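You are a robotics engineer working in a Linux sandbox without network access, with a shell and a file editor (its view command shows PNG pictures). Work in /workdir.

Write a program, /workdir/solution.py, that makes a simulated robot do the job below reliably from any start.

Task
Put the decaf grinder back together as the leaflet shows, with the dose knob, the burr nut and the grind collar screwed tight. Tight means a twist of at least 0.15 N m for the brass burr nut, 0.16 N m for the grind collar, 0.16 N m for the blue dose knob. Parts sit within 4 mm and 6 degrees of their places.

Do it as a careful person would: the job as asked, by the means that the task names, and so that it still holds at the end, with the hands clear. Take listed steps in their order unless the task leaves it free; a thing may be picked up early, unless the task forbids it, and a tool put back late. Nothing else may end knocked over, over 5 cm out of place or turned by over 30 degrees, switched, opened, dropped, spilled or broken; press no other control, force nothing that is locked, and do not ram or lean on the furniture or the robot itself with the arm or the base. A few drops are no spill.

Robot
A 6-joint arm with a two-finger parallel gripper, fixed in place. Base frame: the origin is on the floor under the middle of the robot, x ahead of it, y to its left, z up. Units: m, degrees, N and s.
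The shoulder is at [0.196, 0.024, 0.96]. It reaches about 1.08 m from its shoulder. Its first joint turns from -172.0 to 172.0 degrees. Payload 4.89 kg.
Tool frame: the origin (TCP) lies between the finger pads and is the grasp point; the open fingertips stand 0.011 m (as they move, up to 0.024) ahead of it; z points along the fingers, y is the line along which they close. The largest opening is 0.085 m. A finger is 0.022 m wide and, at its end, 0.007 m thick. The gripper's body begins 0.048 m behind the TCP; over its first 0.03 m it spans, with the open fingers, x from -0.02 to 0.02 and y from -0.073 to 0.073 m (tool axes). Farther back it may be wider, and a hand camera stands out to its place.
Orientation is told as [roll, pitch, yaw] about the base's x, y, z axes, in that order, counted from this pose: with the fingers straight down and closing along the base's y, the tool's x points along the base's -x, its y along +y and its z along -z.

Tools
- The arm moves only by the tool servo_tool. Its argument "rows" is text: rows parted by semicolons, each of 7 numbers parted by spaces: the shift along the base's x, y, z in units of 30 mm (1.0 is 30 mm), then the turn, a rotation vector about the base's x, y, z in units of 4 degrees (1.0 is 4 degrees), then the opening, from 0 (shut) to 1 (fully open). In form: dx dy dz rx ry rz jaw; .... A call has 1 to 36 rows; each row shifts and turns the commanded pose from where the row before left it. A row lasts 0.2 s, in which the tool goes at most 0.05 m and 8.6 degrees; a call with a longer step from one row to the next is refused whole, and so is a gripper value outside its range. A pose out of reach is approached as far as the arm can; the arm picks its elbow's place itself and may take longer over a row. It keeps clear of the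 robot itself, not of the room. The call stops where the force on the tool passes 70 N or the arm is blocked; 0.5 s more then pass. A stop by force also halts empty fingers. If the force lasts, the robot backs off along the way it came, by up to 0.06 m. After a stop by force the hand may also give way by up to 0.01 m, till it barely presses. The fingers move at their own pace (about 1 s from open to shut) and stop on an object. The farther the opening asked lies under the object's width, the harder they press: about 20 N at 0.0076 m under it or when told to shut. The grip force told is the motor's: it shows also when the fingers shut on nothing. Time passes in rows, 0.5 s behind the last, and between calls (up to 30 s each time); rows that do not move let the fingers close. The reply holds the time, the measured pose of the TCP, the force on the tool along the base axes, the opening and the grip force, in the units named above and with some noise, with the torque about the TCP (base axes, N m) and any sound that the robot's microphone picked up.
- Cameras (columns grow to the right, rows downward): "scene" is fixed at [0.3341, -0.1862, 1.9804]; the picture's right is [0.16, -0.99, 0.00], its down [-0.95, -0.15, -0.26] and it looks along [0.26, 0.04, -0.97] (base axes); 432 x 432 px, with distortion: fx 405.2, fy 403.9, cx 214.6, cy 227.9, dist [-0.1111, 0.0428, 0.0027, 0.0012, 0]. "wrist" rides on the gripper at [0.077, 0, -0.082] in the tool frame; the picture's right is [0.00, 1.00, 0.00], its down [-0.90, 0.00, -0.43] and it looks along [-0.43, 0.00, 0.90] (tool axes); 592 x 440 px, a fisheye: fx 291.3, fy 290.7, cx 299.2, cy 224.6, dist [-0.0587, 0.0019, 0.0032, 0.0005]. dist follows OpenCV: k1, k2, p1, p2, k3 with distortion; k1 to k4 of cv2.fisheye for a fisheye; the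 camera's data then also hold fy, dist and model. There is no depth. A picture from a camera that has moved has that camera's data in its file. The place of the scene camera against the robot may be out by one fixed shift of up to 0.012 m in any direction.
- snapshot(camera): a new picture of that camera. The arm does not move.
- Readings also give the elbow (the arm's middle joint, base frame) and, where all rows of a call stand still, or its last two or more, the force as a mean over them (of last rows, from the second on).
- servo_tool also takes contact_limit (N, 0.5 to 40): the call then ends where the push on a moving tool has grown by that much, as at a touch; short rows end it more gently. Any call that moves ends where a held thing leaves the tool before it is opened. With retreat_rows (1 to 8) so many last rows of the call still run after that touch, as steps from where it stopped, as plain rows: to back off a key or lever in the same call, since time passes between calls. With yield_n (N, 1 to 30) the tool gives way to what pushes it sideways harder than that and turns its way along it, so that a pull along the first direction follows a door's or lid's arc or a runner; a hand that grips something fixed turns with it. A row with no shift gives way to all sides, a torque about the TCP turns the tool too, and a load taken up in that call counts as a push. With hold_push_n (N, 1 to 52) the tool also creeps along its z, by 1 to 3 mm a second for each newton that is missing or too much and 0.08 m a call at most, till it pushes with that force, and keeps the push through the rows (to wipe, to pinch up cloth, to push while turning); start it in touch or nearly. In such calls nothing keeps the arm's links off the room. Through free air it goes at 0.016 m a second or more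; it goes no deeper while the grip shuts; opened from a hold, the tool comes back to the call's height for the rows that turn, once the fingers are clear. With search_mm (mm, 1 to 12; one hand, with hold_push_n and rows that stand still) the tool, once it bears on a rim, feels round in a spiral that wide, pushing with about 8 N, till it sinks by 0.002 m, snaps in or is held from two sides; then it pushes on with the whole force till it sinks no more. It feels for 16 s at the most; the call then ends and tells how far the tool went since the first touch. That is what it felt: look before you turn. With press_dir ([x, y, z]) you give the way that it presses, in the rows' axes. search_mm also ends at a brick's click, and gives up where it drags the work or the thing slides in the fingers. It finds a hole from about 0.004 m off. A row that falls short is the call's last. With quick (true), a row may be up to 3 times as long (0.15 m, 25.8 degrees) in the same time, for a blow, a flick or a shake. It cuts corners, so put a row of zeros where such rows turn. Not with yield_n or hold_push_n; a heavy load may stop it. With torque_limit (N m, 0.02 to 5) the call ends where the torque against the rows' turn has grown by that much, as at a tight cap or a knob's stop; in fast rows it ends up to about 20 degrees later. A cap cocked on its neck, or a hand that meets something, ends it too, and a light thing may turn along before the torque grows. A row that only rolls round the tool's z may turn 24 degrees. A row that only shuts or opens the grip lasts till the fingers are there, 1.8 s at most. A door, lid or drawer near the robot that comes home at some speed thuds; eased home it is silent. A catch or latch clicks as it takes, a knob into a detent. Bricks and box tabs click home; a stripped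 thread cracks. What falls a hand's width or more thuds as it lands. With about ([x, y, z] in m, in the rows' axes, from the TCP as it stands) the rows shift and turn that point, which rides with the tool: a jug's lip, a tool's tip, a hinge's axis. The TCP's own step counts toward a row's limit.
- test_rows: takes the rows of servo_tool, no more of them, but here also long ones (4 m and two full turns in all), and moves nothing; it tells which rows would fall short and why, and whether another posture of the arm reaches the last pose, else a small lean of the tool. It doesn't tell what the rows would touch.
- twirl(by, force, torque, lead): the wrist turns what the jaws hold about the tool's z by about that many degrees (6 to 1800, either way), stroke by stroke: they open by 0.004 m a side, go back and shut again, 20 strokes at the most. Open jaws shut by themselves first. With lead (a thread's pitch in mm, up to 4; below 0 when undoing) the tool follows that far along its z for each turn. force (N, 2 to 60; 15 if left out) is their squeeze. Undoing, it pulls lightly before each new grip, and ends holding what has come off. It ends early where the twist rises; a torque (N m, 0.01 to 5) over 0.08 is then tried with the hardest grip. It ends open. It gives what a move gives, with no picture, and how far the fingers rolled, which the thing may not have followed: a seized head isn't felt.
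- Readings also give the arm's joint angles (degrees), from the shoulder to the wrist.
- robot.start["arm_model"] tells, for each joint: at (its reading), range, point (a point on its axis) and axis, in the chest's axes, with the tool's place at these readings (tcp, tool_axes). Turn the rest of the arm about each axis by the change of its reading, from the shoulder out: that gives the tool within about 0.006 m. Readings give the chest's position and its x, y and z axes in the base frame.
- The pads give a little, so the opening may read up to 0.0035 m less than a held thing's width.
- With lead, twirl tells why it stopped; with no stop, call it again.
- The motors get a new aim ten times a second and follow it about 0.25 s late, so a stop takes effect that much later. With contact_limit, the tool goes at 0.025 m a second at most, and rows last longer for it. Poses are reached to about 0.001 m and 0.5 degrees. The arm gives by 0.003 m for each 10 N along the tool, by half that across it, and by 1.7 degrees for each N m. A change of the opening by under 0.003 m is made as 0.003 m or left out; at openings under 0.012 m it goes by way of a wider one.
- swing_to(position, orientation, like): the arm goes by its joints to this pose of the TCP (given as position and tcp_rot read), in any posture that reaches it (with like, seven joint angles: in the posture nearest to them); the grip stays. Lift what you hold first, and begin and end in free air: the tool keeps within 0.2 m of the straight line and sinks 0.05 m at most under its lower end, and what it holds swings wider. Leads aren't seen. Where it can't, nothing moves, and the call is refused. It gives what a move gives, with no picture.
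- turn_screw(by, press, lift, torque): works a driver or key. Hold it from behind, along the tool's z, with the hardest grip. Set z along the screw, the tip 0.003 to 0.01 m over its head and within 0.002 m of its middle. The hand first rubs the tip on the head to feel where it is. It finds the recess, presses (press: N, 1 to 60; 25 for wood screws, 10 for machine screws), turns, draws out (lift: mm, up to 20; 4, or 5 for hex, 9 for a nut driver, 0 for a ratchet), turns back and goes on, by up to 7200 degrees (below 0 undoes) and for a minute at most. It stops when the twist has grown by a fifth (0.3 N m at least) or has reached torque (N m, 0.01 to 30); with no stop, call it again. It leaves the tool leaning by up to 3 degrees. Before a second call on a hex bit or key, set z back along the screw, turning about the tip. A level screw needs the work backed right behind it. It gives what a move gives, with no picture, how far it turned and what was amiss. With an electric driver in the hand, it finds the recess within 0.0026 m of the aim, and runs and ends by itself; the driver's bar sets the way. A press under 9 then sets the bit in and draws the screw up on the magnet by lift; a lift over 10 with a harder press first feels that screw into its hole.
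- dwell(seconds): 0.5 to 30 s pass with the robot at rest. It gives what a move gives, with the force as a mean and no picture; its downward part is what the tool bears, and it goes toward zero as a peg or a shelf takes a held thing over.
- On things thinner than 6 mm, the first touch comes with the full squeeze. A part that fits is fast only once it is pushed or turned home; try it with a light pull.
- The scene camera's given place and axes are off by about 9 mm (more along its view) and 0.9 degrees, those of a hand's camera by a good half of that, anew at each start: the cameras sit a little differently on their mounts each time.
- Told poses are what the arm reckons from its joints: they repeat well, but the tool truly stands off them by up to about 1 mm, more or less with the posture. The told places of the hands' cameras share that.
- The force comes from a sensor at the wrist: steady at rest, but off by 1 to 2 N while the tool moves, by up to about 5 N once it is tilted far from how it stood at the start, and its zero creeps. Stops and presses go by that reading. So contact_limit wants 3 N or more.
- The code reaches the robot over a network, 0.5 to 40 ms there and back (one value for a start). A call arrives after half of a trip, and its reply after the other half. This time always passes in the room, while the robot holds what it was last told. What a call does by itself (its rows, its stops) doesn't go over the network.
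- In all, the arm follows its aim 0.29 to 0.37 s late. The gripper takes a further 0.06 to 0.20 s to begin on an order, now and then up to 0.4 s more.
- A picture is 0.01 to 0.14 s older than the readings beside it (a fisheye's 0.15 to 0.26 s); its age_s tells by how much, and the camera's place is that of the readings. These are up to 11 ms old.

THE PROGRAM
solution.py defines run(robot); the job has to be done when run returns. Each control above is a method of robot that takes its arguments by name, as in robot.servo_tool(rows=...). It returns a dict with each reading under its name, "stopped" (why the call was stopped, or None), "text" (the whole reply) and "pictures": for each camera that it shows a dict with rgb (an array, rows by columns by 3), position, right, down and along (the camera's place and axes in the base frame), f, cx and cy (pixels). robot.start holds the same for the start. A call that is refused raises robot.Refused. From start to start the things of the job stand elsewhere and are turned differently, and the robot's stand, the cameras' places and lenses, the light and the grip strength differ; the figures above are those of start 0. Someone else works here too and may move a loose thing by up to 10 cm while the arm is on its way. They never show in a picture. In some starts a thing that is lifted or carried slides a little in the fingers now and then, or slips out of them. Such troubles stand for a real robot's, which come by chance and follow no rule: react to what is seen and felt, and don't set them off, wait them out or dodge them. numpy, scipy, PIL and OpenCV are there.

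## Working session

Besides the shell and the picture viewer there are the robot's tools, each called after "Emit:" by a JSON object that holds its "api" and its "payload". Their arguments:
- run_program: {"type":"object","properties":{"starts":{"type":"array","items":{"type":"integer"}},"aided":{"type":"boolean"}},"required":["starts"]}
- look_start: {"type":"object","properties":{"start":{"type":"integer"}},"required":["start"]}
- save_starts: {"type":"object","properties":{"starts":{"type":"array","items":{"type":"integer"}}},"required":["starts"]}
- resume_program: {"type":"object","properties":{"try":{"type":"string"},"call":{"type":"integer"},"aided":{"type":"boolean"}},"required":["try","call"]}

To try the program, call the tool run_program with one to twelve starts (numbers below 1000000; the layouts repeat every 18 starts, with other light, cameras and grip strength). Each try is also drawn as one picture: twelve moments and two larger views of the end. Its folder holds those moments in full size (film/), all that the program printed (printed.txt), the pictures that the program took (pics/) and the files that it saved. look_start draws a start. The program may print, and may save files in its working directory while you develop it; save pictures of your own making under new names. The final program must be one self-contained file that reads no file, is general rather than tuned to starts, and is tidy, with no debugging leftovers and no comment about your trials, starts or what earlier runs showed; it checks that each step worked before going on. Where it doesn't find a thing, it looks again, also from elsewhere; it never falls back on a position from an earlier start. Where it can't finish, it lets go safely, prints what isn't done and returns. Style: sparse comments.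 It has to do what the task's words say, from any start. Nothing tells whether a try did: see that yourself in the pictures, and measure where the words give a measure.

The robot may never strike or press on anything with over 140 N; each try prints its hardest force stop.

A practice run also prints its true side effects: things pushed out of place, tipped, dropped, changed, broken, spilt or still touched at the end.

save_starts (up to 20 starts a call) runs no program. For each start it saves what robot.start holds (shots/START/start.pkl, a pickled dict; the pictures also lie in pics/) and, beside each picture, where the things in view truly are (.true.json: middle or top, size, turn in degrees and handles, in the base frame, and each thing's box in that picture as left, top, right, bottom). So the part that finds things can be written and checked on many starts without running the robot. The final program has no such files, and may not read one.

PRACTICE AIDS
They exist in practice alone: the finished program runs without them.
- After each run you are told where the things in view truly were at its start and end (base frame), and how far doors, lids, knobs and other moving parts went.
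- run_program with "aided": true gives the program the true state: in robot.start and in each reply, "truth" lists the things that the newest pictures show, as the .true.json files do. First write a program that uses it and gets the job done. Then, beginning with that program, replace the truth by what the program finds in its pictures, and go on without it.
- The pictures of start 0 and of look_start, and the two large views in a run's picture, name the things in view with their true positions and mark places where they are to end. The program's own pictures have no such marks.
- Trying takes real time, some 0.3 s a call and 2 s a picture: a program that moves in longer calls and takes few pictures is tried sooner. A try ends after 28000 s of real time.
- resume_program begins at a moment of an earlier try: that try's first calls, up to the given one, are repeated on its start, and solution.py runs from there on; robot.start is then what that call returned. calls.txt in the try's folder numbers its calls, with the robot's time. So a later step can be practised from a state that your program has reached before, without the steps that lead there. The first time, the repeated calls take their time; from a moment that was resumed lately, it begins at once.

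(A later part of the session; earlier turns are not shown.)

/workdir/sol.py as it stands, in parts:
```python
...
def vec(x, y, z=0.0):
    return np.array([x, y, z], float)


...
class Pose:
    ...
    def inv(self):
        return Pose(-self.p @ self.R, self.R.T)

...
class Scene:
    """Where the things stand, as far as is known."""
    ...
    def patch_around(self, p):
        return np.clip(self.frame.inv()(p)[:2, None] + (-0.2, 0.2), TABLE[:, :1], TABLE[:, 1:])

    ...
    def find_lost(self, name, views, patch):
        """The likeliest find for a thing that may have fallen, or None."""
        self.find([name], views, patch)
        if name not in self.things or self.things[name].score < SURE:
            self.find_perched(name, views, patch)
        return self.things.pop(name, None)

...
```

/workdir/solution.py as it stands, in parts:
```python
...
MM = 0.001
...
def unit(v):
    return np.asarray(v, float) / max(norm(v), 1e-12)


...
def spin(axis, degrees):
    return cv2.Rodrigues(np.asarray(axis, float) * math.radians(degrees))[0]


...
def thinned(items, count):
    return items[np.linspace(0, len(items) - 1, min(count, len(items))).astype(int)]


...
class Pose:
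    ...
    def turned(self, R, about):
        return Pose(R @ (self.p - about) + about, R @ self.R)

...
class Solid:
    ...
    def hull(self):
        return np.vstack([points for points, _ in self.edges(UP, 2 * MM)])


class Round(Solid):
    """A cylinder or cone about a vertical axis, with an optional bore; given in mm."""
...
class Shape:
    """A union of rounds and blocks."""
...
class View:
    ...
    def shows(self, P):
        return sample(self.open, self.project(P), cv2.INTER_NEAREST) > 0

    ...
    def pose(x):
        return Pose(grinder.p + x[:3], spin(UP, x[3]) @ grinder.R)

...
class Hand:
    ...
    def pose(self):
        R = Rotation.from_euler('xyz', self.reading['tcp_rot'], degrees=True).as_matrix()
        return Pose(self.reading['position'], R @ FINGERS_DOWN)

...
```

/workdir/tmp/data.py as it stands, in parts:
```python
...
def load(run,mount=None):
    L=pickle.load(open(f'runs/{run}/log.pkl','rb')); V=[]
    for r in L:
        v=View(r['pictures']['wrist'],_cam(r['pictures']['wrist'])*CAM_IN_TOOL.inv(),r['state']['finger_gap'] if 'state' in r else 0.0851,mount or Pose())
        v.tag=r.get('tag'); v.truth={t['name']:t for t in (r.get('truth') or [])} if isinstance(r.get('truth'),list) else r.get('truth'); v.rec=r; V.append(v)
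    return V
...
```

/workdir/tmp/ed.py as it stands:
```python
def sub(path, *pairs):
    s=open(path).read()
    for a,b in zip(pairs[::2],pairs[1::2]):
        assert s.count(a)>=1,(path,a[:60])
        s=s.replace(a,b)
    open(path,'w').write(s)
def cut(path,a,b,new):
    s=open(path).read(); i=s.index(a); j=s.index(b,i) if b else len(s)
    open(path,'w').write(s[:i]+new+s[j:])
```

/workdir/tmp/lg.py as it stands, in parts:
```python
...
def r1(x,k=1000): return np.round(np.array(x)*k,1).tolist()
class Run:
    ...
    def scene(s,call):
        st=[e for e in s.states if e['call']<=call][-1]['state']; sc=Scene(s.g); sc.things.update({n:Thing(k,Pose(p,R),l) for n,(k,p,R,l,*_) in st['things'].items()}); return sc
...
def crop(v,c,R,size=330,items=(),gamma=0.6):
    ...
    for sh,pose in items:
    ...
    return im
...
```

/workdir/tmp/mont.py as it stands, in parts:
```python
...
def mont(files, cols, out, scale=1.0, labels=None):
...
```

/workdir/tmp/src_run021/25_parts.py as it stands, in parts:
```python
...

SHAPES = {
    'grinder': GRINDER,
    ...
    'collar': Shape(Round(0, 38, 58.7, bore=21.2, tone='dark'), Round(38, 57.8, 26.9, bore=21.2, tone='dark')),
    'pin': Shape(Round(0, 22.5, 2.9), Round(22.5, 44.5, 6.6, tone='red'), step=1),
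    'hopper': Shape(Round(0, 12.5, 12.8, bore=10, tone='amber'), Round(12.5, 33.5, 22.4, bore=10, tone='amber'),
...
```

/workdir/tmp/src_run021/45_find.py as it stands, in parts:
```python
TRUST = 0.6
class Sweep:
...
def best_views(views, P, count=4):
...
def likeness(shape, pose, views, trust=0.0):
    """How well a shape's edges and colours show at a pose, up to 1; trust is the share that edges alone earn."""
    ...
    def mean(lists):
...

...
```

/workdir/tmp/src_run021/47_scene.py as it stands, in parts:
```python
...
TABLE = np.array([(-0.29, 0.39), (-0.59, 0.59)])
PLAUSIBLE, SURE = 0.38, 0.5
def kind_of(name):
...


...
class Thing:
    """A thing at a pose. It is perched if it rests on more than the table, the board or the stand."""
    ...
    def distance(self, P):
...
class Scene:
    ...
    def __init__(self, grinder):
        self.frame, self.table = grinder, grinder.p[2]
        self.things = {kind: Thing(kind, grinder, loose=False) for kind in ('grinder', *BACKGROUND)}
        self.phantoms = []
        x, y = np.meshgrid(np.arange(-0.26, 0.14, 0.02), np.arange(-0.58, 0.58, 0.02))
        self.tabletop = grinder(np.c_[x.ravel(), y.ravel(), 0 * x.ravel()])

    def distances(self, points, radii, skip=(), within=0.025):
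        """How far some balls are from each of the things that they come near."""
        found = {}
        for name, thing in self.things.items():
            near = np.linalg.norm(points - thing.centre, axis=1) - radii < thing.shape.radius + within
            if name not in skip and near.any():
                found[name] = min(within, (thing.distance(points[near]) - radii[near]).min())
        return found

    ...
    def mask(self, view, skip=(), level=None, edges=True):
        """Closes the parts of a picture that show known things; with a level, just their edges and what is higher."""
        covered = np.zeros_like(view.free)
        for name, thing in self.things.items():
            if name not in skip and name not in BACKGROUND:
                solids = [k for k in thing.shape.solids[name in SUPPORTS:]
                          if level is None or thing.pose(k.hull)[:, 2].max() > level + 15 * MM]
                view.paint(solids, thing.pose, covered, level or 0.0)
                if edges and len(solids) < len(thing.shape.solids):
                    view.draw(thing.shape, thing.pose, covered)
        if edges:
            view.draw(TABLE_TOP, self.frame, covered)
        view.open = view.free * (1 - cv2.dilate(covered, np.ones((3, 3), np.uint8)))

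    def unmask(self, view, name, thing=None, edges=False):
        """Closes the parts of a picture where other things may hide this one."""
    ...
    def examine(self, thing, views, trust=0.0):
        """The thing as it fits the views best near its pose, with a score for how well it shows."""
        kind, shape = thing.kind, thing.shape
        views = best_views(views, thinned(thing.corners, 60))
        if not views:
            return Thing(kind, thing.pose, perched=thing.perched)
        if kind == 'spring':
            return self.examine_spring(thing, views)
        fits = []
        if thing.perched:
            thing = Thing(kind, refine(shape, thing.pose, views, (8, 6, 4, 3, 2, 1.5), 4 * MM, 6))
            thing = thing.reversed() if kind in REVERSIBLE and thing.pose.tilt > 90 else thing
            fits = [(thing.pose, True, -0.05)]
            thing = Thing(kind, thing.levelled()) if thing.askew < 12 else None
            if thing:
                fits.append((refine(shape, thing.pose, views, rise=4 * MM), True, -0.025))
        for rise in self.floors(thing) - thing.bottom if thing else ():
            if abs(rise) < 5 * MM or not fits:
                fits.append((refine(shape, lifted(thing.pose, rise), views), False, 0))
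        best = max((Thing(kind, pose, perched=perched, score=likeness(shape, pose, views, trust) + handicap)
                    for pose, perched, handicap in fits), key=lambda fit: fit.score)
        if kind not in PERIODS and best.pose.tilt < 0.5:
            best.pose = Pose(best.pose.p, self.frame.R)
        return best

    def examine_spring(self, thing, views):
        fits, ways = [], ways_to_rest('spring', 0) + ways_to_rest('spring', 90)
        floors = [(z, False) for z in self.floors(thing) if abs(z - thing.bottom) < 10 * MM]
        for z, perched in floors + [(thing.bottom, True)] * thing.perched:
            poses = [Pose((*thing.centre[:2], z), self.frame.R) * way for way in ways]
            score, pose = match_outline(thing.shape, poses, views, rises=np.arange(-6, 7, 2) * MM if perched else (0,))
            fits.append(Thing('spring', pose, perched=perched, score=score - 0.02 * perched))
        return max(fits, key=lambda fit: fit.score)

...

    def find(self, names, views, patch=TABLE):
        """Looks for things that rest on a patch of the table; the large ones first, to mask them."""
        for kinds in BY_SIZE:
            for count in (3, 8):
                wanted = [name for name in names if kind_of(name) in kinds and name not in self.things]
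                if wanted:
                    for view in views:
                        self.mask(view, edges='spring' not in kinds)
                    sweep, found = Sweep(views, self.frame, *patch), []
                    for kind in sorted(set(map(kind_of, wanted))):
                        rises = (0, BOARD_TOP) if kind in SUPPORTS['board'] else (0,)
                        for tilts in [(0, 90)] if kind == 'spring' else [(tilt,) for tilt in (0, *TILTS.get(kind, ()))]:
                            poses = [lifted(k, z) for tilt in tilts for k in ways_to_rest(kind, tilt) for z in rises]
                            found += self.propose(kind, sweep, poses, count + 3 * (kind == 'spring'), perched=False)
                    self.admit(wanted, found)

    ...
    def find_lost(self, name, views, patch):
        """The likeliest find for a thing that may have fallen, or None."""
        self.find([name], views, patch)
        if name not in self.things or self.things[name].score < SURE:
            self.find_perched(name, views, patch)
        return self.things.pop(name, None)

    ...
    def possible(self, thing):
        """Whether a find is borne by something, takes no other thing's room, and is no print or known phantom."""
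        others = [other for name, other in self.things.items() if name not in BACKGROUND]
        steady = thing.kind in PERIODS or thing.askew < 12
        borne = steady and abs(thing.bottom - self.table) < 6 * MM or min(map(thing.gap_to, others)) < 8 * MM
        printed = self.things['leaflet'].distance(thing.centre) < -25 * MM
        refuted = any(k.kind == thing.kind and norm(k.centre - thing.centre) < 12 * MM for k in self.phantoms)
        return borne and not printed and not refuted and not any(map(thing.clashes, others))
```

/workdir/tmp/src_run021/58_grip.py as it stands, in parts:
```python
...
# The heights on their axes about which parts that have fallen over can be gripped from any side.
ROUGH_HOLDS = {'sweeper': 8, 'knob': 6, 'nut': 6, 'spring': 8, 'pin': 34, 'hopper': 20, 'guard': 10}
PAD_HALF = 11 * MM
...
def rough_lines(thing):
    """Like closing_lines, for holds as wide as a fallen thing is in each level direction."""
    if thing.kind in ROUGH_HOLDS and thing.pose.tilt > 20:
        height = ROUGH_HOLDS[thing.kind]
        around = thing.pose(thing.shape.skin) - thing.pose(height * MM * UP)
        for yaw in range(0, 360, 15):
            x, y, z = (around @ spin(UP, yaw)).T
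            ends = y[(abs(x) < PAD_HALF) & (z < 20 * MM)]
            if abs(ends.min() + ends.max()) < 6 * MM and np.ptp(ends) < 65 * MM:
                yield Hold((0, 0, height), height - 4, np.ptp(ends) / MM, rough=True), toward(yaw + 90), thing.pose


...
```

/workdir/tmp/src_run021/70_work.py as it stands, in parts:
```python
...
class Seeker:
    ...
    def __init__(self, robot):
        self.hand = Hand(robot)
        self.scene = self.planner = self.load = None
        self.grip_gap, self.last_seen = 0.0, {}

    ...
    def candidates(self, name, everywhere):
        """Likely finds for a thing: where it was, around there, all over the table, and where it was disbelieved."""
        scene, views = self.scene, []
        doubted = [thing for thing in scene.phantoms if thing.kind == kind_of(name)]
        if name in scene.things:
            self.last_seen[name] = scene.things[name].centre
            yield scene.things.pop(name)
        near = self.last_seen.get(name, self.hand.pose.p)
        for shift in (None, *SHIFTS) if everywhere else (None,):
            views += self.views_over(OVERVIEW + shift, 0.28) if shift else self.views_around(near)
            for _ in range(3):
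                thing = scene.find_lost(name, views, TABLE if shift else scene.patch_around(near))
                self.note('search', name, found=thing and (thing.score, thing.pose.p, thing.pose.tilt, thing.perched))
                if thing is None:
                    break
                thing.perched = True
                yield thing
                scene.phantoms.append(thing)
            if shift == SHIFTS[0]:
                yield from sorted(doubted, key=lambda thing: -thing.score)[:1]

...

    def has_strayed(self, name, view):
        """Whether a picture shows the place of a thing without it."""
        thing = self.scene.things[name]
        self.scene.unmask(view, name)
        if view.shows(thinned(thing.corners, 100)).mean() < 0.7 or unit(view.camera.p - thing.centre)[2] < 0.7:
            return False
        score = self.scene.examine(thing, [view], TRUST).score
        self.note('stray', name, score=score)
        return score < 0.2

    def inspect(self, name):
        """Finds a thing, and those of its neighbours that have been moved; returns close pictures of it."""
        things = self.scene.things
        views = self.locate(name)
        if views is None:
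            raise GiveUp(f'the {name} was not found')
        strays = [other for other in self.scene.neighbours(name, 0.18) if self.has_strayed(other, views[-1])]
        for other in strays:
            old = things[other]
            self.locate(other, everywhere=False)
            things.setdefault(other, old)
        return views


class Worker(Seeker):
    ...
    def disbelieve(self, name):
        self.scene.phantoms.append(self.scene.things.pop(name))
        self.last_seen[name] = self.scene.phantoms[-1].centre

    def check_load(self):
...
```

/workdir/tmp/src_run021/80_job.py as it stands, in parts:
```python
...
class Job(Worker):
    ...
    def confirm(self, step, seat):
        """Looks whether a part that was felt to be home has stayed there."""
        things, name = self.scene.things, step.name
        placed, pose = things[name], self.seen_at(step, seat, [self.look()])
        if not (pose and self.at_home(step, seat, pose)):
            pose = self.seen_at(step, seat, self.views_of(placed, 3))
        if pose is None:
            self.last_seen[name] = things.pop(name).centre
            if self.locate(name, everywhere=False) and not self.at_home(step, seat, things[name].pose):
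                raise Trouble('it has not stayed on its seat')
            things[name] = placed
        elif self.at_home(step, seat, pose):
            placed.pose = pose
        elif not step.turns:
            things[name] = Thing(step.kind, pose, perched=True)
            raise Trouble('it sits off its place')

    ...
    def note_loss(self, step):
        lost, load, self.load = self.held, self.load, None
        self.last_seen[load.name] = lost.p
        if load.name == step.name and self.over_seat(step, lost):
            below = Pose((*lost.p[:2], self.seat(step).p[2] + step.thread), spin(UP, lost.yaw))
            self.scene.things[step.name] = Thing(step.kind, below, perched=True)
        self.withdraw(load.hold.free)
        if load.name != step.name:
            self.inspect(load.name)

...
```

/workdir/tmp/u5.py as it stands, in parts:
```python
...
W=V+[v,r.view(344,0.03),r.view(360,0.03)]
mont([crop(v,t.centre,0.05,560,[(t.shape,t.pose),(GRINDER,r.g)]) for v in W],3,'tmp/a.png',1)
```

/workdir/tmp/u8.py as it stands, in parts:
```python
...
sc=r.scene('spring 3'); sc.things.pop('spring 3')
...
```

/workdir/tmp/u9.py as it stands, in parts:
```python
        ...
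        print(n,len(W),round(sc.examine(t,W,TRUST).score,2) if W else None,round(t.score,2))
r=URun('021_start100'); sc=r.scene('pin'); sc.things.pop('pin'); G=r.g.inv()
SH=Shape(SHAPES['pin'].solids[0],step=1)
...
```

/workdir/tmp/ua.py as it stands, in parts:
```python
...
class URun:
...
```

```bash
cd /workdir && cat src/30_view.py; nproc; free -m
```

```text
def told_camera(picture):
    u, _, vt = np.linalg.svd(np.array([picture[k] for k in ('right', 'down', 'along')], float).T)
    return Pose(picture['position'], u @ vt)


class View:
    """A picture of the hand's fisheye camera.

    Its masks mark the pixels that are clear of the hand (free), and those that no known thing covers either (open).
    """

    def __init__(self, picture, tool, gap, mount):
        self.rgb, self.tool, self.gap = picture['rgb'], tool, gap
        self.told = told_camera(picture)
        self.camera = self.told * mount
        self.focal = np.array([picture['f'], picture.get('fy', picture['f'])])
        self.centre = np.array([picture['cx'], picture['cy']])
        self.dist = picture['dist']
        self.soft = cv2.GaussianBlur(np.sqrt(self.rgb.astype(np.float32) / 255), (0, 0), 0.8)
        self.white = np.percentile(self.soft, 85, axis=(0, 1)).astype(np.float32)
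        self.cache = {}
        rows, cols = self.rgb.shape[:2]
        v, u = np.mgrid[:rows, :cols]
        frame = (np.hypot(u - self.centre[0], v - self.centre[1]) < cols / 2 - 12) & (v > 2) & (v < rows - 3)
        hand = self.paint(finger_shape(round(gap / MM)).solids, tool)
        self.free = self.open = np.uint8(frame) * (1 - cv2.dilate(hand, np.ones((5, 5), np.uint8)))

    def lens(self, Q):
        x, y, z = Q[..., 0], Q[..., 1], Q[..., 2]
        r = np.hypot(x, y) + 1e-12
        t = np.minimum(np.arctan2(r, z), 1.7)
        k, s = self.dist, t * t
        g = t * (1 + s * (k[0] + s * (k[1] + s * (k[2] + s * k[3])))) / r
        return np.stack([x * g, y * g], -1) * self.focal + self.centre

    def project(self, P):
        return self.lens((P - self.camera.p) @ self.camera.R)

    def shows(self, P):
        return sample(self.open, self.project(P), cv2.INTER_NEAREST) > 0

    def paint(self, solids, pose, mask=None, above=-math.inf):
        """The pixels that some solids cover, as far as they rise above a height."""
        mask = np.zeros(self.rgb.shape[:2], np.uint8) if mask is None else mask
        for solid in solids:
            uv = self.project(np.maximum(pose(solid.hull), (-math.inf, -math.inf, above)))
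            cv2.fillConvexPoly(mask, cv2.convexHull(np.round(uv * 8).astype(np.int32)), 1, shift=3)
        return mask

    def draw(self, shape, pose, mask):
        """Marks the pixels along a shape's edges."""
        key = (shape, pose.p.tobytes())
        if key not in self.cache:
            P, T = shape.outline(pose.inv()(self.camera.p))
            dashes = np.stack([P - T * shape.step, P + T * shape.step], 1)
            self.cache[key] = np.int32(np.round(self.project(pose(dashes))))
        cv2.polylines(mask, self.cache[key], False, 1, 1)

    def find_white(self, table):
        """Takes the colour of the table top, given as points on it, for white."""
        uv = self.project(table[np.argsort(np.linalg.norm(table - self.camera.p, axis=1))[:len(table) // 3]])
        shown = sample(self.free, uv, cv2.INTER_NEAREST) > 0
        if shown.sum() > 20:
            self.white = np.percentile(sample(self.soft, uv[shown]), 75, axis=0).astype(np.float32)

    def tone(self, name):
        """How much each pixel looks like the named material, from 0 to 1."""
        if name not in self.cache:
            c = np.maximum(self.soft / self.white, 0.02)
            bright, red, blue = c.max(2), np.log(c[..., 0] / c[..., 1]), np.log(c[..., 2] / c[..., 1])
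            share = {
                'dark': lambda: ramp(bright, 0.8, 0.6),
                'red': lambda: ramp(red + blue, 0.05, 0.17) * ramp(red, 0.08, 0.18),
                'blue': lambda: ramp(blue - red, 0.1, 0.25) * ramp(blue, 0.03, 0.12),
                'green': lambda: ramp(red, -0.03, -0.1) * ramp(blue, -0.02, -0.09),
                'brass': lambda: ramp(blue, -0.08, -0.2) * ramp(red, -0.08, -0.02) * ramp(bright, 0.4, 0.55),
                'amber': lambda: ramp(red - blue, 0.08, 0.2) * ramp(bright, 0.4, 0.55),
                'wood': lambda: ramp(red - blue, 0.04, 0.1) * ramp(bright, 0.55, 0.7),
                'coil': lambda: ramp(busyness(c), 0.004, 0.024),
            }[name]()
            self.cache[name] = cv2.convertScaleAbs(share, alpha=255)
        return self.cache[name] * np.float32(1 / 255)

    @property
    def grain(self):
        if 'grain' not in self.cache:
            self.cache['grain'] = np.dstack(edge_directions(self.soft))
        return self.cache['grain']

    def trace(self, uv, across, reach):
        """How far along `across` the strongest edge lies from each point, and its strength."""
        s = np.arange(-reach - 0.75, reach + 0.76, 0.25)
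        line = uv[:, None] + s[:, None] * across[:, None]
        along = across[:, None, ::-1] * (1, -1)
        profile = sum(sample(self.soft, line + k * along, cv2.INTER_CUBIC) for k in (-1, 0, 1)) / 3
        slope = np.linalg.norm(profile[:, 4:] - profile[:, :-4], axis=2)
        peak = slope[:, 1:-1] * ((slope[:, 1:-1] >= slope[:, 2:]) & (slope[:, 1:-1] >= slope[:, :-2]))
        s = s[3:-3]
        best = (peak * (1 - 0.5 * (s / (reach + 0.5)) ** 2)).argmax(1)
        return s[best], peak[np.arange(len(uv)), best]


def ramp(value, zero, one):
    return np.clip((value - zero) / (one - zero), 0, 1)


def gradient_products(image):
    gx, gy = (cv2.Sobel(image, cv2.CV_32F, k, 1 - k, scale=1 / 8) for k in (1, 0))
    return [cv2.transform(a * b, np.full((1, 3), 1 / 3)) for a, b in ((gx, gx), (gy, gy), (gx, gy))]


def edge_directions(image, faint=0.008):
    """Cosine and sine of twice the gradient's angle, fading where the image is flat."""
    xx, yy, xy = gradient_products(image)
    energy = xx + yy + faint ** 2
    return (xx - yy) / energy, 2 * xy / energy


def busyness(image):
    """Large where the image changes in all directions at once, as on a coil; small along plain edges."""
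    xx, yy, xy = (cv2.GaussianBlur(k, (0, 0), 1.5) for k in gradient_products(image))
    return np.sqrt(np.maximum(xx + yy - np.hypot(xx - yy, 2 * xy), 0) / 2)


def doubled(n):
    return np.stack([n[:, 0] ** 2 - n[:, 1] ** 2, 2 * n[:, 0] * n[:, 1]], 1)


def sample(image, uv, how=cv2.INTER_LINEAR):
    shape = uv.shape[:-1]
    flat = uv.reshape(-1, 2).astype(np.float32)
    padded = np.zeros((len(flat) // 1024 + 1, 1024, 2), np.float32)
    padded.reshape(-1, 2)[:len(flat)] = flat
    out = cv2.remap(image, padded, None, how)
    return out.reshape((-1,) + image.shape[2:])[:len(flat)].reshape(shape + image.shape[2:])


def across_edges(project, P, T):
    uv = project(P)
    t = project(P + T * 1e-4) - uv
    t /= np.linalg.norm(t, axis=-1, keepdims=True) + 1e-12
    return uv, t[..., ::-1] * (1, -1)


def fit_edges(targets, x, spread, reaches):
    """Moves model edges onto picture edges.

    Each target is (view, place, outline): place(x) is the model's pose in the camera's frame, and
    outline(eye) gives its edges. spread is how far each unknown may be expected from its first value.
    Returns the unknowns and the share of edge points that were matched.
    """
    x0, spread = np.array(x, float), np.array(spread, float)
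    x, share = x0.copy(), 0.0
    for reach in reaches:
        matches, total = [], 0
        for view, place, outline, masked in targets:
            pose = place(x)
            P, T = outline(pose.inv().p)
            uv, across = across_edges(lambda Q: view.lens(pose(Q)), P, T)
            if masked is not None:
                shown = sample(masked, uv, cv2.INTER_NEAREST) > 0
                P, uv, across = P[shown], uv[shown], across[shown]
            if len(P):
                shift, strength = view.trace(uv, across, reach)
                good = strength > 0.012
                total += len(P)
                matches.append((view, place, P[good], (uv + shift[:, None] * across)[good], across[good],
                                np.minimum(strength[good] / 0.04, 1)))
        if sum(len(m[2]) for m in matches) < 8:
            return x, 0.0

        def misses(y):
            return np.concatenate([((v.lens(place(y)(P)) - hit) * across).sum(1)
                                   for v, place, P, hit, across, _ in matches])

        trust = np.concatenate([m[5] for m in matches])
        r = misses(x)
        J = np.stack([(misses(x + d * 0.01) - r) / 0.01 for d in np.diag(spread)], 1)
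        step = np.zeros(len(x))
        for width in np.geomspace(reach / 2, max(reach / 5, 0.4), 5):
            w = trust / (1 + ((r + J @ step) / width) ** 2)
            step = -np.linalg.solve(J.T @ (J * w[:, None]) + np.eye(len(x)), J.T @ (w * r) + (x - x0) / spread)
        x = x + step * spread
        share = float((abs(r + J @ step) < 0.8).sum() / total)
    return x, share
2
               total        used        free      shared  buff/cache   available
Mem:            3984         361        1962          13        1902        3623
Swap:              0           0           0
```

```bash
cd /workdir
cat > tmp/e5.py <<'E'
from ed import *
S,W,J,F,G='src/47_scene.py','src/70_work.py','src/80_job.py','src/45_find.py','src/58_grip.py'
sub(S,"        self.phantoms = []\n","        self.phantoms, self.last_seen = [], {}\n",
'''    def distances(self, points''','''    def forget(self, name):
        """Takes a thing off the map, and returns it."""
        self.last_seen[name] = self.things[name].centre
        return self.things.pop(name)

    def distances(self, points''',
'''                          if level is None or thing.pose(k.hull)[:, 2].max() > level + 15 * MM]
''','''                          if level is None or thing.pose(k.hull)[:, 2].max() > level + 15 * MM]
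''',
'''        kind, shape = thing.kind, thing.shape
        views = best_views(views, thinned(thing.corners, 60))
        if not views:
            return Thing(kind, thing.pose, perched=thing.perched)
        if kind == 'spring':
            return self.examine_spring(thing, views)
        fits = []
''','''        views = best_views(views, thinned(thing.corners, 60))
        if not views:
            return Thing(thing.kind, thing.pose, perched=thing.perched)
        if thing.kind == 'spring':
            return self.fit_spring(thing, views)
        if thing.kind == 'pin' and abs(thing.pose.tilt - 90) < 45:
            return self.fit_fallen_pin(thing, views, trust)
        return self.fit(thing, views, trust)

    def fit(self, thing, views, trust):
        kind, shape, fits = thing.kind, thing.shape, []
''',
'''    def examine_spring(self, thing, views):''','''    def fit_fallen_pin(self, thing, views, trust):
        """The head fits either way round, so the thin shank has to decide."""
        flipped = thing.pose.turned(spin(thing.pose.R[:, 1], 180), thing.pose(PIN_HEAD.hull.mean(0)))
        fits = [self.fit(Thing('pin', pose, perched=thing.perched), views, trust) for pose in (thing.pose, flipped)]
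        return max(fits, key=lambda fit: likeness(PIN_SHANK, fit.pose, views) + fit.score / 2)

    def fit_spring(self, thing, views):''',
'''    def find(self, names, views, patch=TABLE):''','''    def has_strayed(self, name, views):
        """Whether some pictures show the place of a thing without it."""
        thing = self.things[name]
        for view in views:
            self.unmask(view, name)
        views = [view for view in views if view.shows(thinned(thing.corners, 100)).mean() > 0.7
                 and unit(view.camera.p - thing.centre)[2] > 0.7]
        return bool(views) and self.examine(thing, views, TRUST).score < 0.2

    def find(self, names, views, patch=TABLE):''',
"count + 3 * (kind == 'spring'), perched=False)","count * (1 + (kind == 'spring')), perched=False)",
'''        """The likeliest find for a thing that may have fallen, or None."""
        self.find([name], views, patch)
        if name not in self.things or self.things[name].score < SURE:
''','''        """The likeliest find for a thing that may have fallen and pushed others about, or None."""
        strays = {other: self.forget(other) for other, thing in list(self.things.items())
                  if thing.loose and thing.kind != 'spring' and self.has_strayed(other, views)}
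        self.find([name, *strays], views, patch)
        self.things.update({other: k for other, k in strays.items() if other not in self.things and self.possible(k)})
        if name not in self.things or self.things[name].score < SURE and kind_of(name) != 'spring':
''',
'''takes no other thing's room, and is no print or known phantom."""''','''takes no other thing's room, and is no known phantom."""''',
"        printed = self.things['leaflet'].distance(thing.centre) < -25 * MM\n","",
"borne and not printed and not refuted","borne and not refuted")
sub('src/25_parts.py',"SHAPES = {","PIN_SHANK, PIN_HEAD = Shape(Round(0, 22.5, 2.9), step=1), Round(22.5, 44.5, 6.6, tone='red')\nSHAPES = {",
"Shape(Round(0, 22.5, 2.9), Round(22.5, 44.5, 6.6, tone='red'), step=1)","Shape(*PIN_SHANK.solids, PIN_HEAD, step=1)")
sub(W,"self.grip_gap, self.last_seen = 0.0, {}","self.grip_gap = 0.0",
'''            self.last_seen[name] = scene.things[name].centre
            yield scene.things.pop(name)
        near = self.last_seen.get''','''            yield scene.forget(name)
        near = scene.last_seen.get''',
"if self.has_strayed(other, views[-1])]","if self.scene.has_strayed(other, views[-1:])]",
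'''        self.scene.phantoms.append(self.scene.things.pop(name))
        self.last_seen[name] = self.scene.phantoms[-1].centre
''','''        self.scene.phantoms.append(self.scene.forget(name))
''')
cut(W,"    def has_strayed(","    def inspect(","")
sub(J,"self.last_seen[name] = things.pop(name).centre","self.scene.forget(name)","self.last_seen[load.name]","self.scene.last_seen[load.name]")
sub(G,"ROUGH_HOLDS = {'sweeper': 8, 'knob': 6, 'nut': 6, 'spring': 8, 'pin': 34, 'hopper': 20, 'guard': 10}",
"ROUGH_HOLDS = {'sweeper': (8,), 'knob': (6,), 'nut': (6,), 'spring': (8,), 'pin': (34, 22, 10), 'hopper': (20,),\n               'guard': (10,)}",
'''    if thing.kind in ROUGH_HOLDS and thing.pose.tilt > 20:
        height = ROUGH_HOLDS[thing.kind]
''','''    for height in ROUGH_HOLDS.get(thing.kind, ()) if thing.pose.tilt > 20 else ():
''')
E
PYTHONDONTWRITEBYTECODE=1 python3 tmp/e5.py && grep -n "last_seen\|examine_spring" src/*.py; cp solution.py tmp/solution_run021.py; python3 build.py; time python3 tmp/u2.py; time python3 tmp/u6.py
```

```text
src/47_scene.py:112:        self.phantoms, self.last_seen = [], {}
src/47_scene.py:118:        self.last_seen[name] = self.things[name].centre
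src/70_work.py:110:        near = scene.last_seen.get(name, self.hand.pose.p)
src/80_job.py:209:        self.scene.last_seen[load.name] = lost.p
   board [508.6, 89.6, 738.9] 0 -77 0.63 False True
   carrier [582.6, 208.1, 739.4] 0 27 0.5 False True
   board [499.5, 127.9, 738.9] 0 -76 0.31 False True
   board [516.0, 58.9, 738.9] 0 103 0.25 False True
   carrier [518.5, 33.7, 738.7] 0 72 0.11 False True

<sol.Thing object at 0x7f2e894befd0>
0.0
0.0
0.0
0.7388432674335795 0.7388653018160082 [('grinder', False, 38), ('leaflet', False, 298), ('wall', False, 578), ('hopper lid', False, 474), ('collar', False, 171), ('burr', False, 235), ('pan', False, 69), ('hopper', False, 364), ('ring', False, 117), ('star', False, 125), ('doser lid', False, 164), ('knob', False, 171), ('nut', False, 269), ('guard', False, 533), ('pin', False, 6), ('stand', False, 310), ('sweeper', False, 144), ('spring 1', False, 294), ('spring 2', False, 239), ('spring 3', False, 272), ('board', True, 0)]
   pin [-102.1, 70.9, 6.5] 90 24 0.57 False True
   pin [-41.8, 101.3, 6.5] 90 -151 0.49 False True
   pin [-76.6, 81.2, -0.0] 0 0 0.43 False True
   pin [-3.3, 88.1, -0.0] 0 0 0.0 False True
   pin [13.6, 88.6, -0.0] 0 0 0.0 False True

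(298, 300, 302) 0.49394729603507515 0.5593845424079407 [-101.0, 69.4, 6.6] [(0.67, 0.55), (0.45, 0.5), (0.41, 0.59)]
   pin [-41.6, 101.3, 6.6] 90 -152 0.4 False True
   pin [-103.8, 89.2, 6.6] 90 -1 0.24 False True
   pin [-68.5, 82.3, -0.0] 0 0 0.13 False True
   pin [-18.2, 87.9, 6.6] 90 178 0.1 False True
   pin [-257.4, 129.5, 0.0] 0 0 0.04 False True

   pin [-42.0, 101.5, 6.8] 90 -151 0.48 False True
   pin [-41.9, 101.4, 6.8] 90 -151 0.47 False True
   pin [-101.4, 70.4, 7.4] 90 26 0.46 True True
   pin [-41.6, 101.3, 6.6] 90 -152 0.4 False True
   pin [-38.5, 73.5, 20.0] 76 165 0.19 True True

(304, 306, 308) 0.41026329085280233 0.41062969840389946 [-42.1, 102.3, 6.8] [(0.38, 0.36), (0.37, 0.42), (0.41, 0.37)]
None
3210
40 3 [-61.1, 90.8, 7.0] [ 0.   -0.26 -0.97] [ 1.  0. -0.] 57 True {'grinder': np.float64(6.3), 'leaflet': 25.0, 'wall': 25.0, 'doser lid': np.float64(24.2), 'pan': 25.0, 'board': 25.0, 'ring': np.float64(19.4), 'pin': np.float64(6.4)} 4.9
41 3 [-61.1, 89.9, 8.2] [ 0.   -0.37 -0.93] [1. 0. 0.] 57 True {'grinder': np.float64(5.9), 'leaflet': 25.0, 'wall': 25.0, 'doser lid': 25.0, 'pan': 25.0, 'board': 25.0, 'ring': 25.0, 'pin': np.float64(6.3)} 4.7
42 4 [-61.1, 88.5, 9.4] [ 0.   -0.5  -0.87] [-1. -0. -0.] 57 True {'grinder': np.float64(5.3), 'leaflet': 25.0, 'wall': 25.0, 'doser lid': np.float64(19.0), 'collar': np.float64(20.3), 'pan': 25.0, 'board': 25.0, 'ring': np.float64(20.6), 'pin': np.float64(6.4)} 4.5
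42 4 [-61.1, 88.5, 9.4] [ 0.   -0.5  -0.87] [1. 0. 0.] 57 True {'grinder': np.float64(5.3), 'leaflet': 25.0, 'wall': 25.0, 'doser lid': 25.0, 'pan': 25.0, 'board': 25.0, 'pin': np.float64(6.4)} 4.5
44 5 [-61.1, 85.3, 11.3] [ 0.   -0.71 -0.71] [-1. -0. -0.] 57 True {'grinder': np.float64(6.0), 'leaflet': 25.0, 'wall': 25.0, 'pan': 25.0, 'board': 25.0, 'pin': np.float64(6.4)} 4.0
44 6 [-62.3, 95.7, 7.0] [ 0.07 -0.25 -0.97] [0.97 0.26 0.  ] 59 True {'grinder': np.float64(2.7), 'leaflet': 25.0, 'wall': 25.0, 'doser lid': 25.0, 'pan': 25.0, 'board': 25.0, 'ring': 25.0, 'pin': np.float64(6.3)} 4.8
44 3 [-61.1, 90.5, 5.8] [ 0.   -0.26 -0.97] [ 1.  0. -0.] 50 True {'grinder': np.float64(6.0), 'leaflet': 25.0, 'wall': 25.0, 'doser lid': np.float64(24.2), 'pan': 25.0, 'board': 25.0, 'ring': np.float64(19.4), 'pin': np.float64(3.1)} 3.6
44 0 [-61.1, 95.8, 7.0] [ 0.   -0.26 -0.97] [ 1.  0. -0.] 57 True {'grinder': np.float64(11.3), 'leaflet': 25.0, 'wall': 25.0, 'doser lid': 25.0, 'pan': 25.0, 'board': 25.0, 'ring': np.float64(23.3), 'pin': np.float64(6.5)} 4.9
44 5 [-61.1, 85.3, 11.3] [ 0.   -0.71 -0.71] [1. 0. 0.] 57 True {'grinder': np.float64(6.0), 'leaflet': 25.0, 'wall': 25.0, 'pan': 25.0, 'board': 25.0, 'pin': np.float64(6.4)} 4.0
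44 4 [-61.1, 83.8, 11.9] [ 0.   -0.79 -0.62] [-1. -0.  0.] 57 True {'grinder': np.float64(6.5), 'leaflet': 25.0, 'wall': 25.0, 'pan': 25.0, 'board': 25.0, 'pin': np.float64(6.1)} 3.7
45 4 [-60.0, 95.5, 6.5] [-0.07 -0.25 -0.97] [ 0.97 -0.26  0.  ] 49 True {'grinder': np.float64(4.0), 'leaflet': 25.0, 'wall': 25.0, 'doser lid': 25.0, 'board': 25.0, 'ring': np.float64(21.7), 'pin': np.float64(6.9)} 4.3
45 3 [-61.1, 89.4, 7.0] [ 0.   -0.37 -0.93] [1. 0. 0.] 50 True {'grinder': np.float64(5.5), 'leaflet': 25.0, 'wall': 25.0, 'doser lid': 25.0, 'pan': 25.0, 'board': 25.0, 'ring': 25.0, 'pin': np.float64(2.8)} 3.6
45 0 [-61.1, 94.9, 8.2] [ 0.   -0.37 -0.93] [1. 0. 0.] 57 True {'grinder': np.float64(10.9), 'leaflet': 25.0, 'wall': 25.0, 'doser lid': 25.0, 'pan': 25.0, 'board': 25.0, 'pin': np.float64(6.9)} 4.7
46 14 [-45.8, 102.3, 5.2] [-0.18 -0.18 -0.97] [-0.71  0.71 -0.  ] 29 True {'grinder': np.float64(3.8), 'leaflet': 25.0, 'wall': 25.0, 'doser lid': np.float64(6.4), 'collar': np.float64(14.0), 'board': 25.0, 'ring': np.float64(3.7), 'carrier': 25.0, 'star': 25.0, 'sweeper': np.float64(22.2), 'pin': np.float64(9.3)} 3.0
46 4 [-60.2, 94.6, 7.7] [-0.1  -0.36 -0.93] [ 0.97 -0.26  0.  ] 49 True {'grinder': np.float64(3.8), 'leaflet': 25.0, 'wall': 25.0, 'doser lid': 25.0, 'collar': 25.0, 'board': 25.0, 'pin': np.float64(7.0)} 4.2
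46 4 [-61.1, 87.9, 8.3] [ 0.   -0.5  -0.87] [-1. -0. -0.] 50 True {'grinder': np.float64(4.6), 'leaflet': 25.0, 'wall': 25.0, 'doser lid': np.float64(19.0), 'collar': np.float64(20.3), 'pan': 25.0, 'board': 25.0, 'ring': np.float64(20.6), 'pin': np.float64(2.7)} 3.4
46 3 [-63.1, 98.6, 7.0] [ 0.07 -0.25 -0.97] [0.97 0.26 0.  ] 59 True {'grinder': np.float64(5.6), 'leaflet': 25.0, 'wall': 25.0, 'doser lid': 25.0, 'pan': 25.0, 'board': 25.0, 'ring': 25.0, 'pin': np.float64(6.2)} 4.8
46 4 [-61.1, 87.9, 8.3] [ 0.   -0.5  -0.87] [1. 0. 0.] 50 True {'grinder': np.float64(4.6), 'leaflet': 25.0, 'wall': 25.0, 'doser lid': 25.0, 'pan': 25.0, 'board': 25.0, 'pin': np.float64(2.7)} 3.4
47 0 [-61.2, 98.8, 7.0] [ 0.   -0.26 -0.97] [ 1.  0. -0.] 57 True {'grinder': np.float64(14.3), 'leaflet': 25.0, 'wall': 25.0, 'doser lid': 25.0, 'pan': 25.0, 'board': 25.0, 'ring': 25.0, 'pin': np.float64(8.0)} 4.9
47 7 [-52.3, 95.7, 5.9] [-0.26 -0.27 -0.93] [ 0.71 -0.71 -0.  ] 22 True {'grinder': np.float64(2.6), 'leaflet': 25.0, 'wall': 25.0, 'doser lid': 25.0, 'collar': np.float64(8.6), 'board': 25.0, 'carrier': np.float64(14.1), 'pin': np.float64(2.0)} 2.5
47 5 [-48.7, 99.4, 6.4] [-0.26 -0.27 -0.93] [ 0.71 -0.71 -0.  ] 29 True {'grinder': np.float64(3.9), 'leaflet': 25.0, 'wall': 25.0, 'doser lid': 25.0, 'collar': np.float64(8.1), 'board': 25.0, 'carrier': np.float64(12.4), 'pin': np.float64(8.0)} 2.9
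47 2 [-59.2, 98.4, 6.5] [-0.07 -0.25 -0.97] [ 0.97 -0.26  0.  ] 49 True {'grinder': np.float64(6.9), 'leaflet': 25.0, 'wall': 25.0, 'doser lid': 25.0, 'board': 25.0, 'ring': np.float64(24.5), 'pin': np.float64(7.3)} 4.3
47 5 [-61.5, 90.0, 10.9] [-0.18 -0.68 -0.71] [-0.97  0.26  0.  ] 49 True {'grinder': np.float64(3.5), 'leaflet': 25.0, 'wall': 25.0, 'board': 25.0, 'pin': np.float64(7.2)} 3.6
47 9 [-53.5, 94.5, 10.7] [-0.56 -0.56 -0.62] [-0.71  0.71 -0.  ] 29 True {'grinder': np.float64(3.4), 'leaflet': np.float64(20.0), 'wall': 25.0, 'collar': np.float64(4.0), 'board': 25.0, 'carrier': 25.0, 'pin': np.float64(8.6)} 2.5
47 6 [-57.5, 97.5, 5.8] [-0.13 -0.22 -0.97] [ 0.87 -0.5   0.  ] 37 True {'grinder': np.float64(2.4), 'leaflet': 25.0, 'wall': 25.0, 'doser lid': 25.0, 'collar': 25.0, 'board': 25.0, 'ring': np.float64(24.2), 'pin': np.float64(5.1)} 3.6
48 1 [-61.1, 90.3, 11.3] [ 0.   -0.71 -0.71] [-1. -0. -0.] 57 True {'grinder': np.float64(10.0), 'leaflet': 25.0, 'wall': 25.0, 'pan': 25.0, 'board': 25.0, 'pin': np.float64(8.0)} 4.0
48 5 [-61.1, 84.4, 10.4] [ 0.   -0.71 -0.71] [-1. -0. -0.] 50 True {'grinder': np.float64(4.8), 'leaflet': 25.0, 'wall': 25.0, 'pan': 25.0, 'board': 25.0, 'pin': np.float64(2.7)} 3.1
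48 5 [-62.2, 95.3, 5.8] [ 0.07 -0.25 -0.97] [0.97 0.26 0.  ] 52 True {'grinder': np.float64(3.3), 'leaflet': 25.0, 'wall': 25.0, 'doser lid': 25.0, 'pan': 25.0, 'board': 25.0, 'ring': 25.0, 'pin': np.float64(2.8)} 3.6
48 5 [-61.9, 88.5, 11.6] [-0.2  -0.76 -0.62] [-0.97  0.26 -0.  ] 49 True {'grinder': np.float64(4.0), 'leaflet': 25.0, 'wall': 25.0, 'board': 25.0, 'pin': np.float64(7.5)} 3.3
48 4 [-45.8, 102.3, 5.2] [-0.18 -0.18 -0.97] [ 0.71 -0.71  0.  ] 29 True {'grinder': np.float64(3.8), 'leaflet': 25.0, 'wall': 25.0, 'doser lid': 25.0, 'collar': np.float64(14.0), 'board': 25.0, 'carrier': 25.0, 'pin': np.float64(9.3)} 3.0
48 0 [-61.1, 95.5, 5.8] [ 0.   -0.26 -0.97] [ 1.  0. -0.] 50 True {'grinder': np.float64(11.0), 'leaflet': 25.0, 'wall': 25.0, 'doser lid': 25.0, 'pan': 25.0, 'board': 25.0, 'ring': np.float64(23.3), 'pin': np.float64(3.1)} 3.6
48 5 [-61.1, 84.4, 10.4] [ 0.   -0.71 -0.71] [1. 0. 0.] 50 True {'grinder': np.float64(4.8), 'leaflet': 25.0, 'wall': 25.0, 'pan': 25.0, 'board': 25.0, 'pin': np.float64(2.7)} 3.1
48 1 [-61.1, 90.3, 11.3] [ 0.   -0.71 -0.71] [1. 0. 0.] 57 True {'grinder': np.float64(10.0), 'leaflet': 25.0, 'wall': 25.0, 'pan': 25.0, 'board': 25.0, 'pin': np.float64(8.0)} 4.0
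48 1 [-61.1, 88.8, 11.9] [ 0.   -0.79 -0.62] [-1. -0.  0.] 57 True {'grinder': np.float64(10.5), 'leaflet': 25.0, 'wall': 25.0, 'pan': 25.0, 'board': 25.0, 'pin': np.float64(8.0)} 3.7
48 4 [-61.1, 82.8, 11.1] [ 0.   -0.79 -0.62] [-1. -0.  0.] 50 True {'grinder': np.float64(5.3), 'leaflet': 25.0, 'wall': 25.0, 'pan': 25.0, 'board': 25.0, 'pin': np.float64(2.5)} 2.9
49 4 [-60.1, 95.2, 5.3] [-0.07 -0.25 -0.97] [ 0.97 -0.26  0.  ] 42 True {'grinder': np.float64(4.6), 'leaflet': 25.0, 'wall': 25.0, 'doser lid': 25.0, 'board': 25.0, 'ring': np.float64(21.7), 'pin': np.float64(3.4)} 3.0
49 5 [-61.5, 90.0, 10.9] [-0.18 -0.68 -0.71] [ 0.97 -0.26  0.  ] 49 True {'grinder': np.float64(3.5), 'leaflet': 25.0, 'wall': 25.0, 'board': 25.0, 'pin': np.float64(7.2)} 3.6
49 6 [-60.5, 88.9, 11.9] [ 0.21 -0.76 -0.62] [-0.97 -0.26  0.  ] 59 True {'grinder': np.float64(4.0), 'leaflet': 25.0, 'wall': 25.0, 'pan': 25.0, 'board': np.float64(16.1), 'pin': np.float64(6.3)} 3.7
49 0 [-61.1, 94.4, 7.0] [ 0.   -0.37 -0.93] [1. 0. 0.] 50 True {'grinder': np.float64(10.5), 'leaflet': 25.0, 'wall': 25.0, 'doser lid': 25.0, 'pan': 25.0, 'board': 25.0, 'pin': np.float64(3.3)} 3.6
50 12 [-45.8, 102.2, 4.7] [-0.18 -0.18 -0.97] [-0.71  0.71 -0.  ] 22 True {'grinder': np.float64(6.2), 'leaflet': 25.0, 'wall': 25.0, 'doser lid': np.float64(6.4), 'collar': np.float64(14.0), 'board': 25.0, 'ring': np.float64(3.7), 'carrier': 25.0, 'star': 25.0, 'sweeper': np.float64(22.2), 'pin': np.float64(5.8)} 2.5
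50 4 [-60.4, 94.2, 6.5] [-0.1  -0.36 -0.93] [ 0.97 -0.26  0.  ] 42 True {'grinder': np.float64(4.2), 'leaflet': 25.0, 'wall': 25.0, 'doser lid': 25.0, 'collar': 25.0, 'board': 25.0, 'pin': np.float64(3.6)} 3.0
50 4 [-48.0, 100.0, 4.7] [-0.18 -0.18 -0.97] [ 0.71 -0.71  0.  ] 22 True {'grinder': np.float64(3.9), 'leaflet': 25.0, 'wall': 25.0, 'doser lid': 25.0, 'collar': np.float64(15.0), 'board': 25.0, 'ring': 25.0, 'carrier': 25.0, 'pin': np.float64(5.2)} 2.5
50 2 [-63.0, 98.2, 5.8] [ 0.07 -0.25 -0.97] [0.97 0.26 0.  ] 52 True {'grinder': np.float64(6.2), 'leaflet': 25.0, 'wall': 25.0, 'doser lid': 25.0, 'pan': 25.0, 'board': 25.0, 'ring': 25.0, 'pin': np.float64(2.8)} 3.6
51 0 [-61.2, 98.5, 5.8] [ 0.   -0.26 -0.97] [ 1.  0. -0.] 50 True {'grinder': np.float64(14.0), 'leaflet': 25.0, 'wall': 25.0, 'doser lid': 25.0, 'pan': 25.0, 'board': 25.0, 'ring': 25.0, 'pin': np.float64(4.8)} 3.6
51 3 [-48.8, 99.2, 5.9] [-0.26 -0.27 -0.93] [ 0.71 -0.71 -0.  ] 22 True {'grinder': np.float64(6.2), 'leaflet': 25.0, 'wall': 25.0, 'doser lid': 25.0, 'collar': np.float64(8.1), 'board': 25.0, 'carrier': np.float64(12.4), 'pin': np.float64(5.8)} 2.5
51 1 [-59.3, 98.1, 5.3] [-0.07 -0.25 -0.97] [ 0.97 -0.26  0.  ] 42 True {'grinder': np.float64(7.5), 'leaflet': 25.0, 'wall': 25.0, 'doser lid': 25.0, 'board': 25.0, 'ring': np.float64(24.5), 'pin': np.float64(4.2)} 3.0
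51 5 [-61.7, 89.1, 10.0] [-0.18 -0.68 -0.71] [-0.97  0.26  0.  ] 42 True {'grinder': np.float64(3.0), 'leaflet': 25.0, 'wall': 25.0, 'board': 25.0, 'pin': np.float64(4.0)} 2.7
51 8 [-53.8, 94.2, 10.4] [-0.56 -0.56 -0.62] [-0.71  0.71 -0.  ] 22 True {'grinder': np.float64(4.9), 'leaflet': np.float64(20.0), 'wall': 25.0, 'collar': np.float64(4.0), 'board': 25.0, 'carrier': 25.0, 'pin': np.float64(5.6)} 2.2
51 4 [-57.6, 97.4, 5.1] [-0.13 -0.22 -0.97] [ 0.87 -0.5   0.  ] 30 True {'grinder': np.float64(4.0), 'leaflet': 25.0, 'wall': 25.0, 'doser lid': 25.0, 'collar': 25.0, 'board': 25.0, 'ring': np.float64(24.2), 'pin': np.float64(1.8)} 2.9
52 1 [-61.1, 89.4, 10.4] [ 0.   -0.71 -0.71] [-1. -0. -0.] 50 True {'grinder': np.float64(8.9), 'leaflet': 25.0, 'wall': 25.0, 'pan': 25.0, 'board': 25.0, 'pin': np.float64(4.6)} 3.1
52 5 [-62.1, 87.6, 10.8] [-0.2  -0.76 -0.62] [-0.97  0.26 -0.  ] 42 True {'grinder': np.float64(3.3), 'leaflet': 25.0, 'wall': 25.0, 'pan': 25.0, 'board': 25.0, 'pin': np.float64(4.4)} 2.5
52 2 [-45.8, 102.2, 4.7] [-0.18 -0.18 -0.97] [ 0.71 -0.71  0.  ] 22 True {'grinder': np.float64(6.2), 'leaflet': 25.0, 'wall': 25.0, 'doser lid': 25.0, 'collar': np.float64(14.0), 'board': 25.0, 'carrier': 25.0, 'pin': np.float64(5.8)} 2.5
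52 1 [-61.1, 89.4, 10.4] [ 0.   -0.71 -0.71] [1. 0. 0.] 50 True {'grinder': np.float64(8.9), 'leaflet': 25.0, 'wall': 25.0, 'pan': 25.0, 'board': 25.0, 'pin': np.float64(4.6)} 3.1
52 1 [-61.1, 87.8, 11.1] [ 0.   -0.79 -0.62] [-1. -0.  0.] 50 True {'grinder': np.float64(9.2), 'leaflet': 25.0, 'wall': 25.0, 'pan': 25.0, 'board': 25.0, 'pin': np.float64(4.7)} 2.9
53 5 [-61.7, 89.1, 10.0] [-0.18 -0.68 -0.71] [ 0.97 -0.26  0.  ] 42 True {'grinder': np.float64(3.0), 'leaflet': 25.0, 'wall': 25.0, 'board': 25.0, 'pin': np.float64(4.0)} 2.7
53 6 [-60.2, 87.9, 11.1] [ 0.21 -0.76 -0.62] [-0.97 -0.26  0.  ] 52 True {'grinder': np.float64(3.2), 'leaflet': 25.0, 'wall': 25.0, 'pan': 25.0, 'board': np.float64(17.4), 'pin': np.float64(2.9)} 2.9
real	0m3.038s
user	0m2.789s
sys	0m0.170s

real	0m23.860s
user	0m23.526s
sys	0m0.081s
```

```bash
cd /workdir && cat > tmp/u11.py <<'E'
from ua import *
r=URun('021_start100'); sc=r.scene('pin'); sc.things.pop('pin'); G=r.g.inv()
def ffp(self, thing, views, trust):
    flipped = thing.pose.turned(spin(thing.pose.R[:, 1], 180), thing.pose(PIN_HEAD.hull.mean(0)))
    fits = [self.fit(Thing('pin', pose, perched=thing.perched), views, trust) for pose in (thing.pose, flipped)]
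    if fits[0].score>0.3: print('   ',[(r1(G(f.pose.p)),round(f.score,2),round(likeness(PIN_SHANK, f.pose, views),2),[round(likeness(PIN_SHANK, f.pose, [v]),2) for v in views]) for f in fits])
    return max(fits, key=lambda fit: likeness(PIN_SHANK, fit.pose, views) + fit.score / 2)
Scene.fit_fallen_pin=ffp
V=[r.view(c,0.022) for c in (298,300,302)]
t=sc.find_lost('pin',V,sc.patch_around(vec(0.7,0.09,0.76))); t.perched=True; sc.things['pin']=t
for cs in ((304,306,308),(304,306,308,310),(326,328,332)):
    V=[r.view(c,0.022) for c in cs]
    for v in V: sc.unmask(v,'pin')
    print(cs); k=sc.examine(t,V,TRUST); print(r1(G(k.pose.p)),k.score)
V=[r.view(c,0.022) for c in (298,300,302,304,306,308)]
mont([crop(v,t.pose(vec(0,0,0.033)),0.045,400) for v in V],3,'tmp/a.png',1)
E
python3 tmp/u11.py
```

```text
    [([-41.8, 101.2, 6.5], 0.5, 0.19, [0.31, 0.04, 0.0]), ([-102.1, 70.9, 6.5], 0.57, 0.21, [0.33, 0.21, -0.23])]
    [([-101.0, 69.6, 6.6], 0.57, 0.06, [0.22, 0.03, -0.22]), ([-41.8, 101.3, 6.5], 0.49, 0.19, [0.31, 0.04, 0.0])]
(304, 306, 308)
    [([-101.5, 71.1, 6.8], 0.44, 0.21, [0.25, 0.15, 0.2]), ([-41.9, 101.4, 6.8], 0.47, 0.27, [0.24, 0.29, 0.23])]
[-41.9, 101.4, 6.8] 0.4658236055197763
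(304, 306, 308, 310)
    [([-101.7, 71.3, 7.1], 0.46, 0.19, [0.25, 0.18, 0.21, -0.18]), ([-42.0, 101.5, 7.1], 0.5, 0.36, [0.25, 0.28, 0.23, 0.56])]
[-42.0, 101.5, 7.1] 0.5032560165042074
(326, 328, 332)
    [([-103.4, 74.0, 0.3], 0.35, 0.31, [0.36, 0.24, 0.26]), ([-41.6, 99.9, 6.5], 0.39, 0.29, [0.26, 0.13, 0.44])]
[-41.6, 99.9, 6.5] 0.3909288399131339
```

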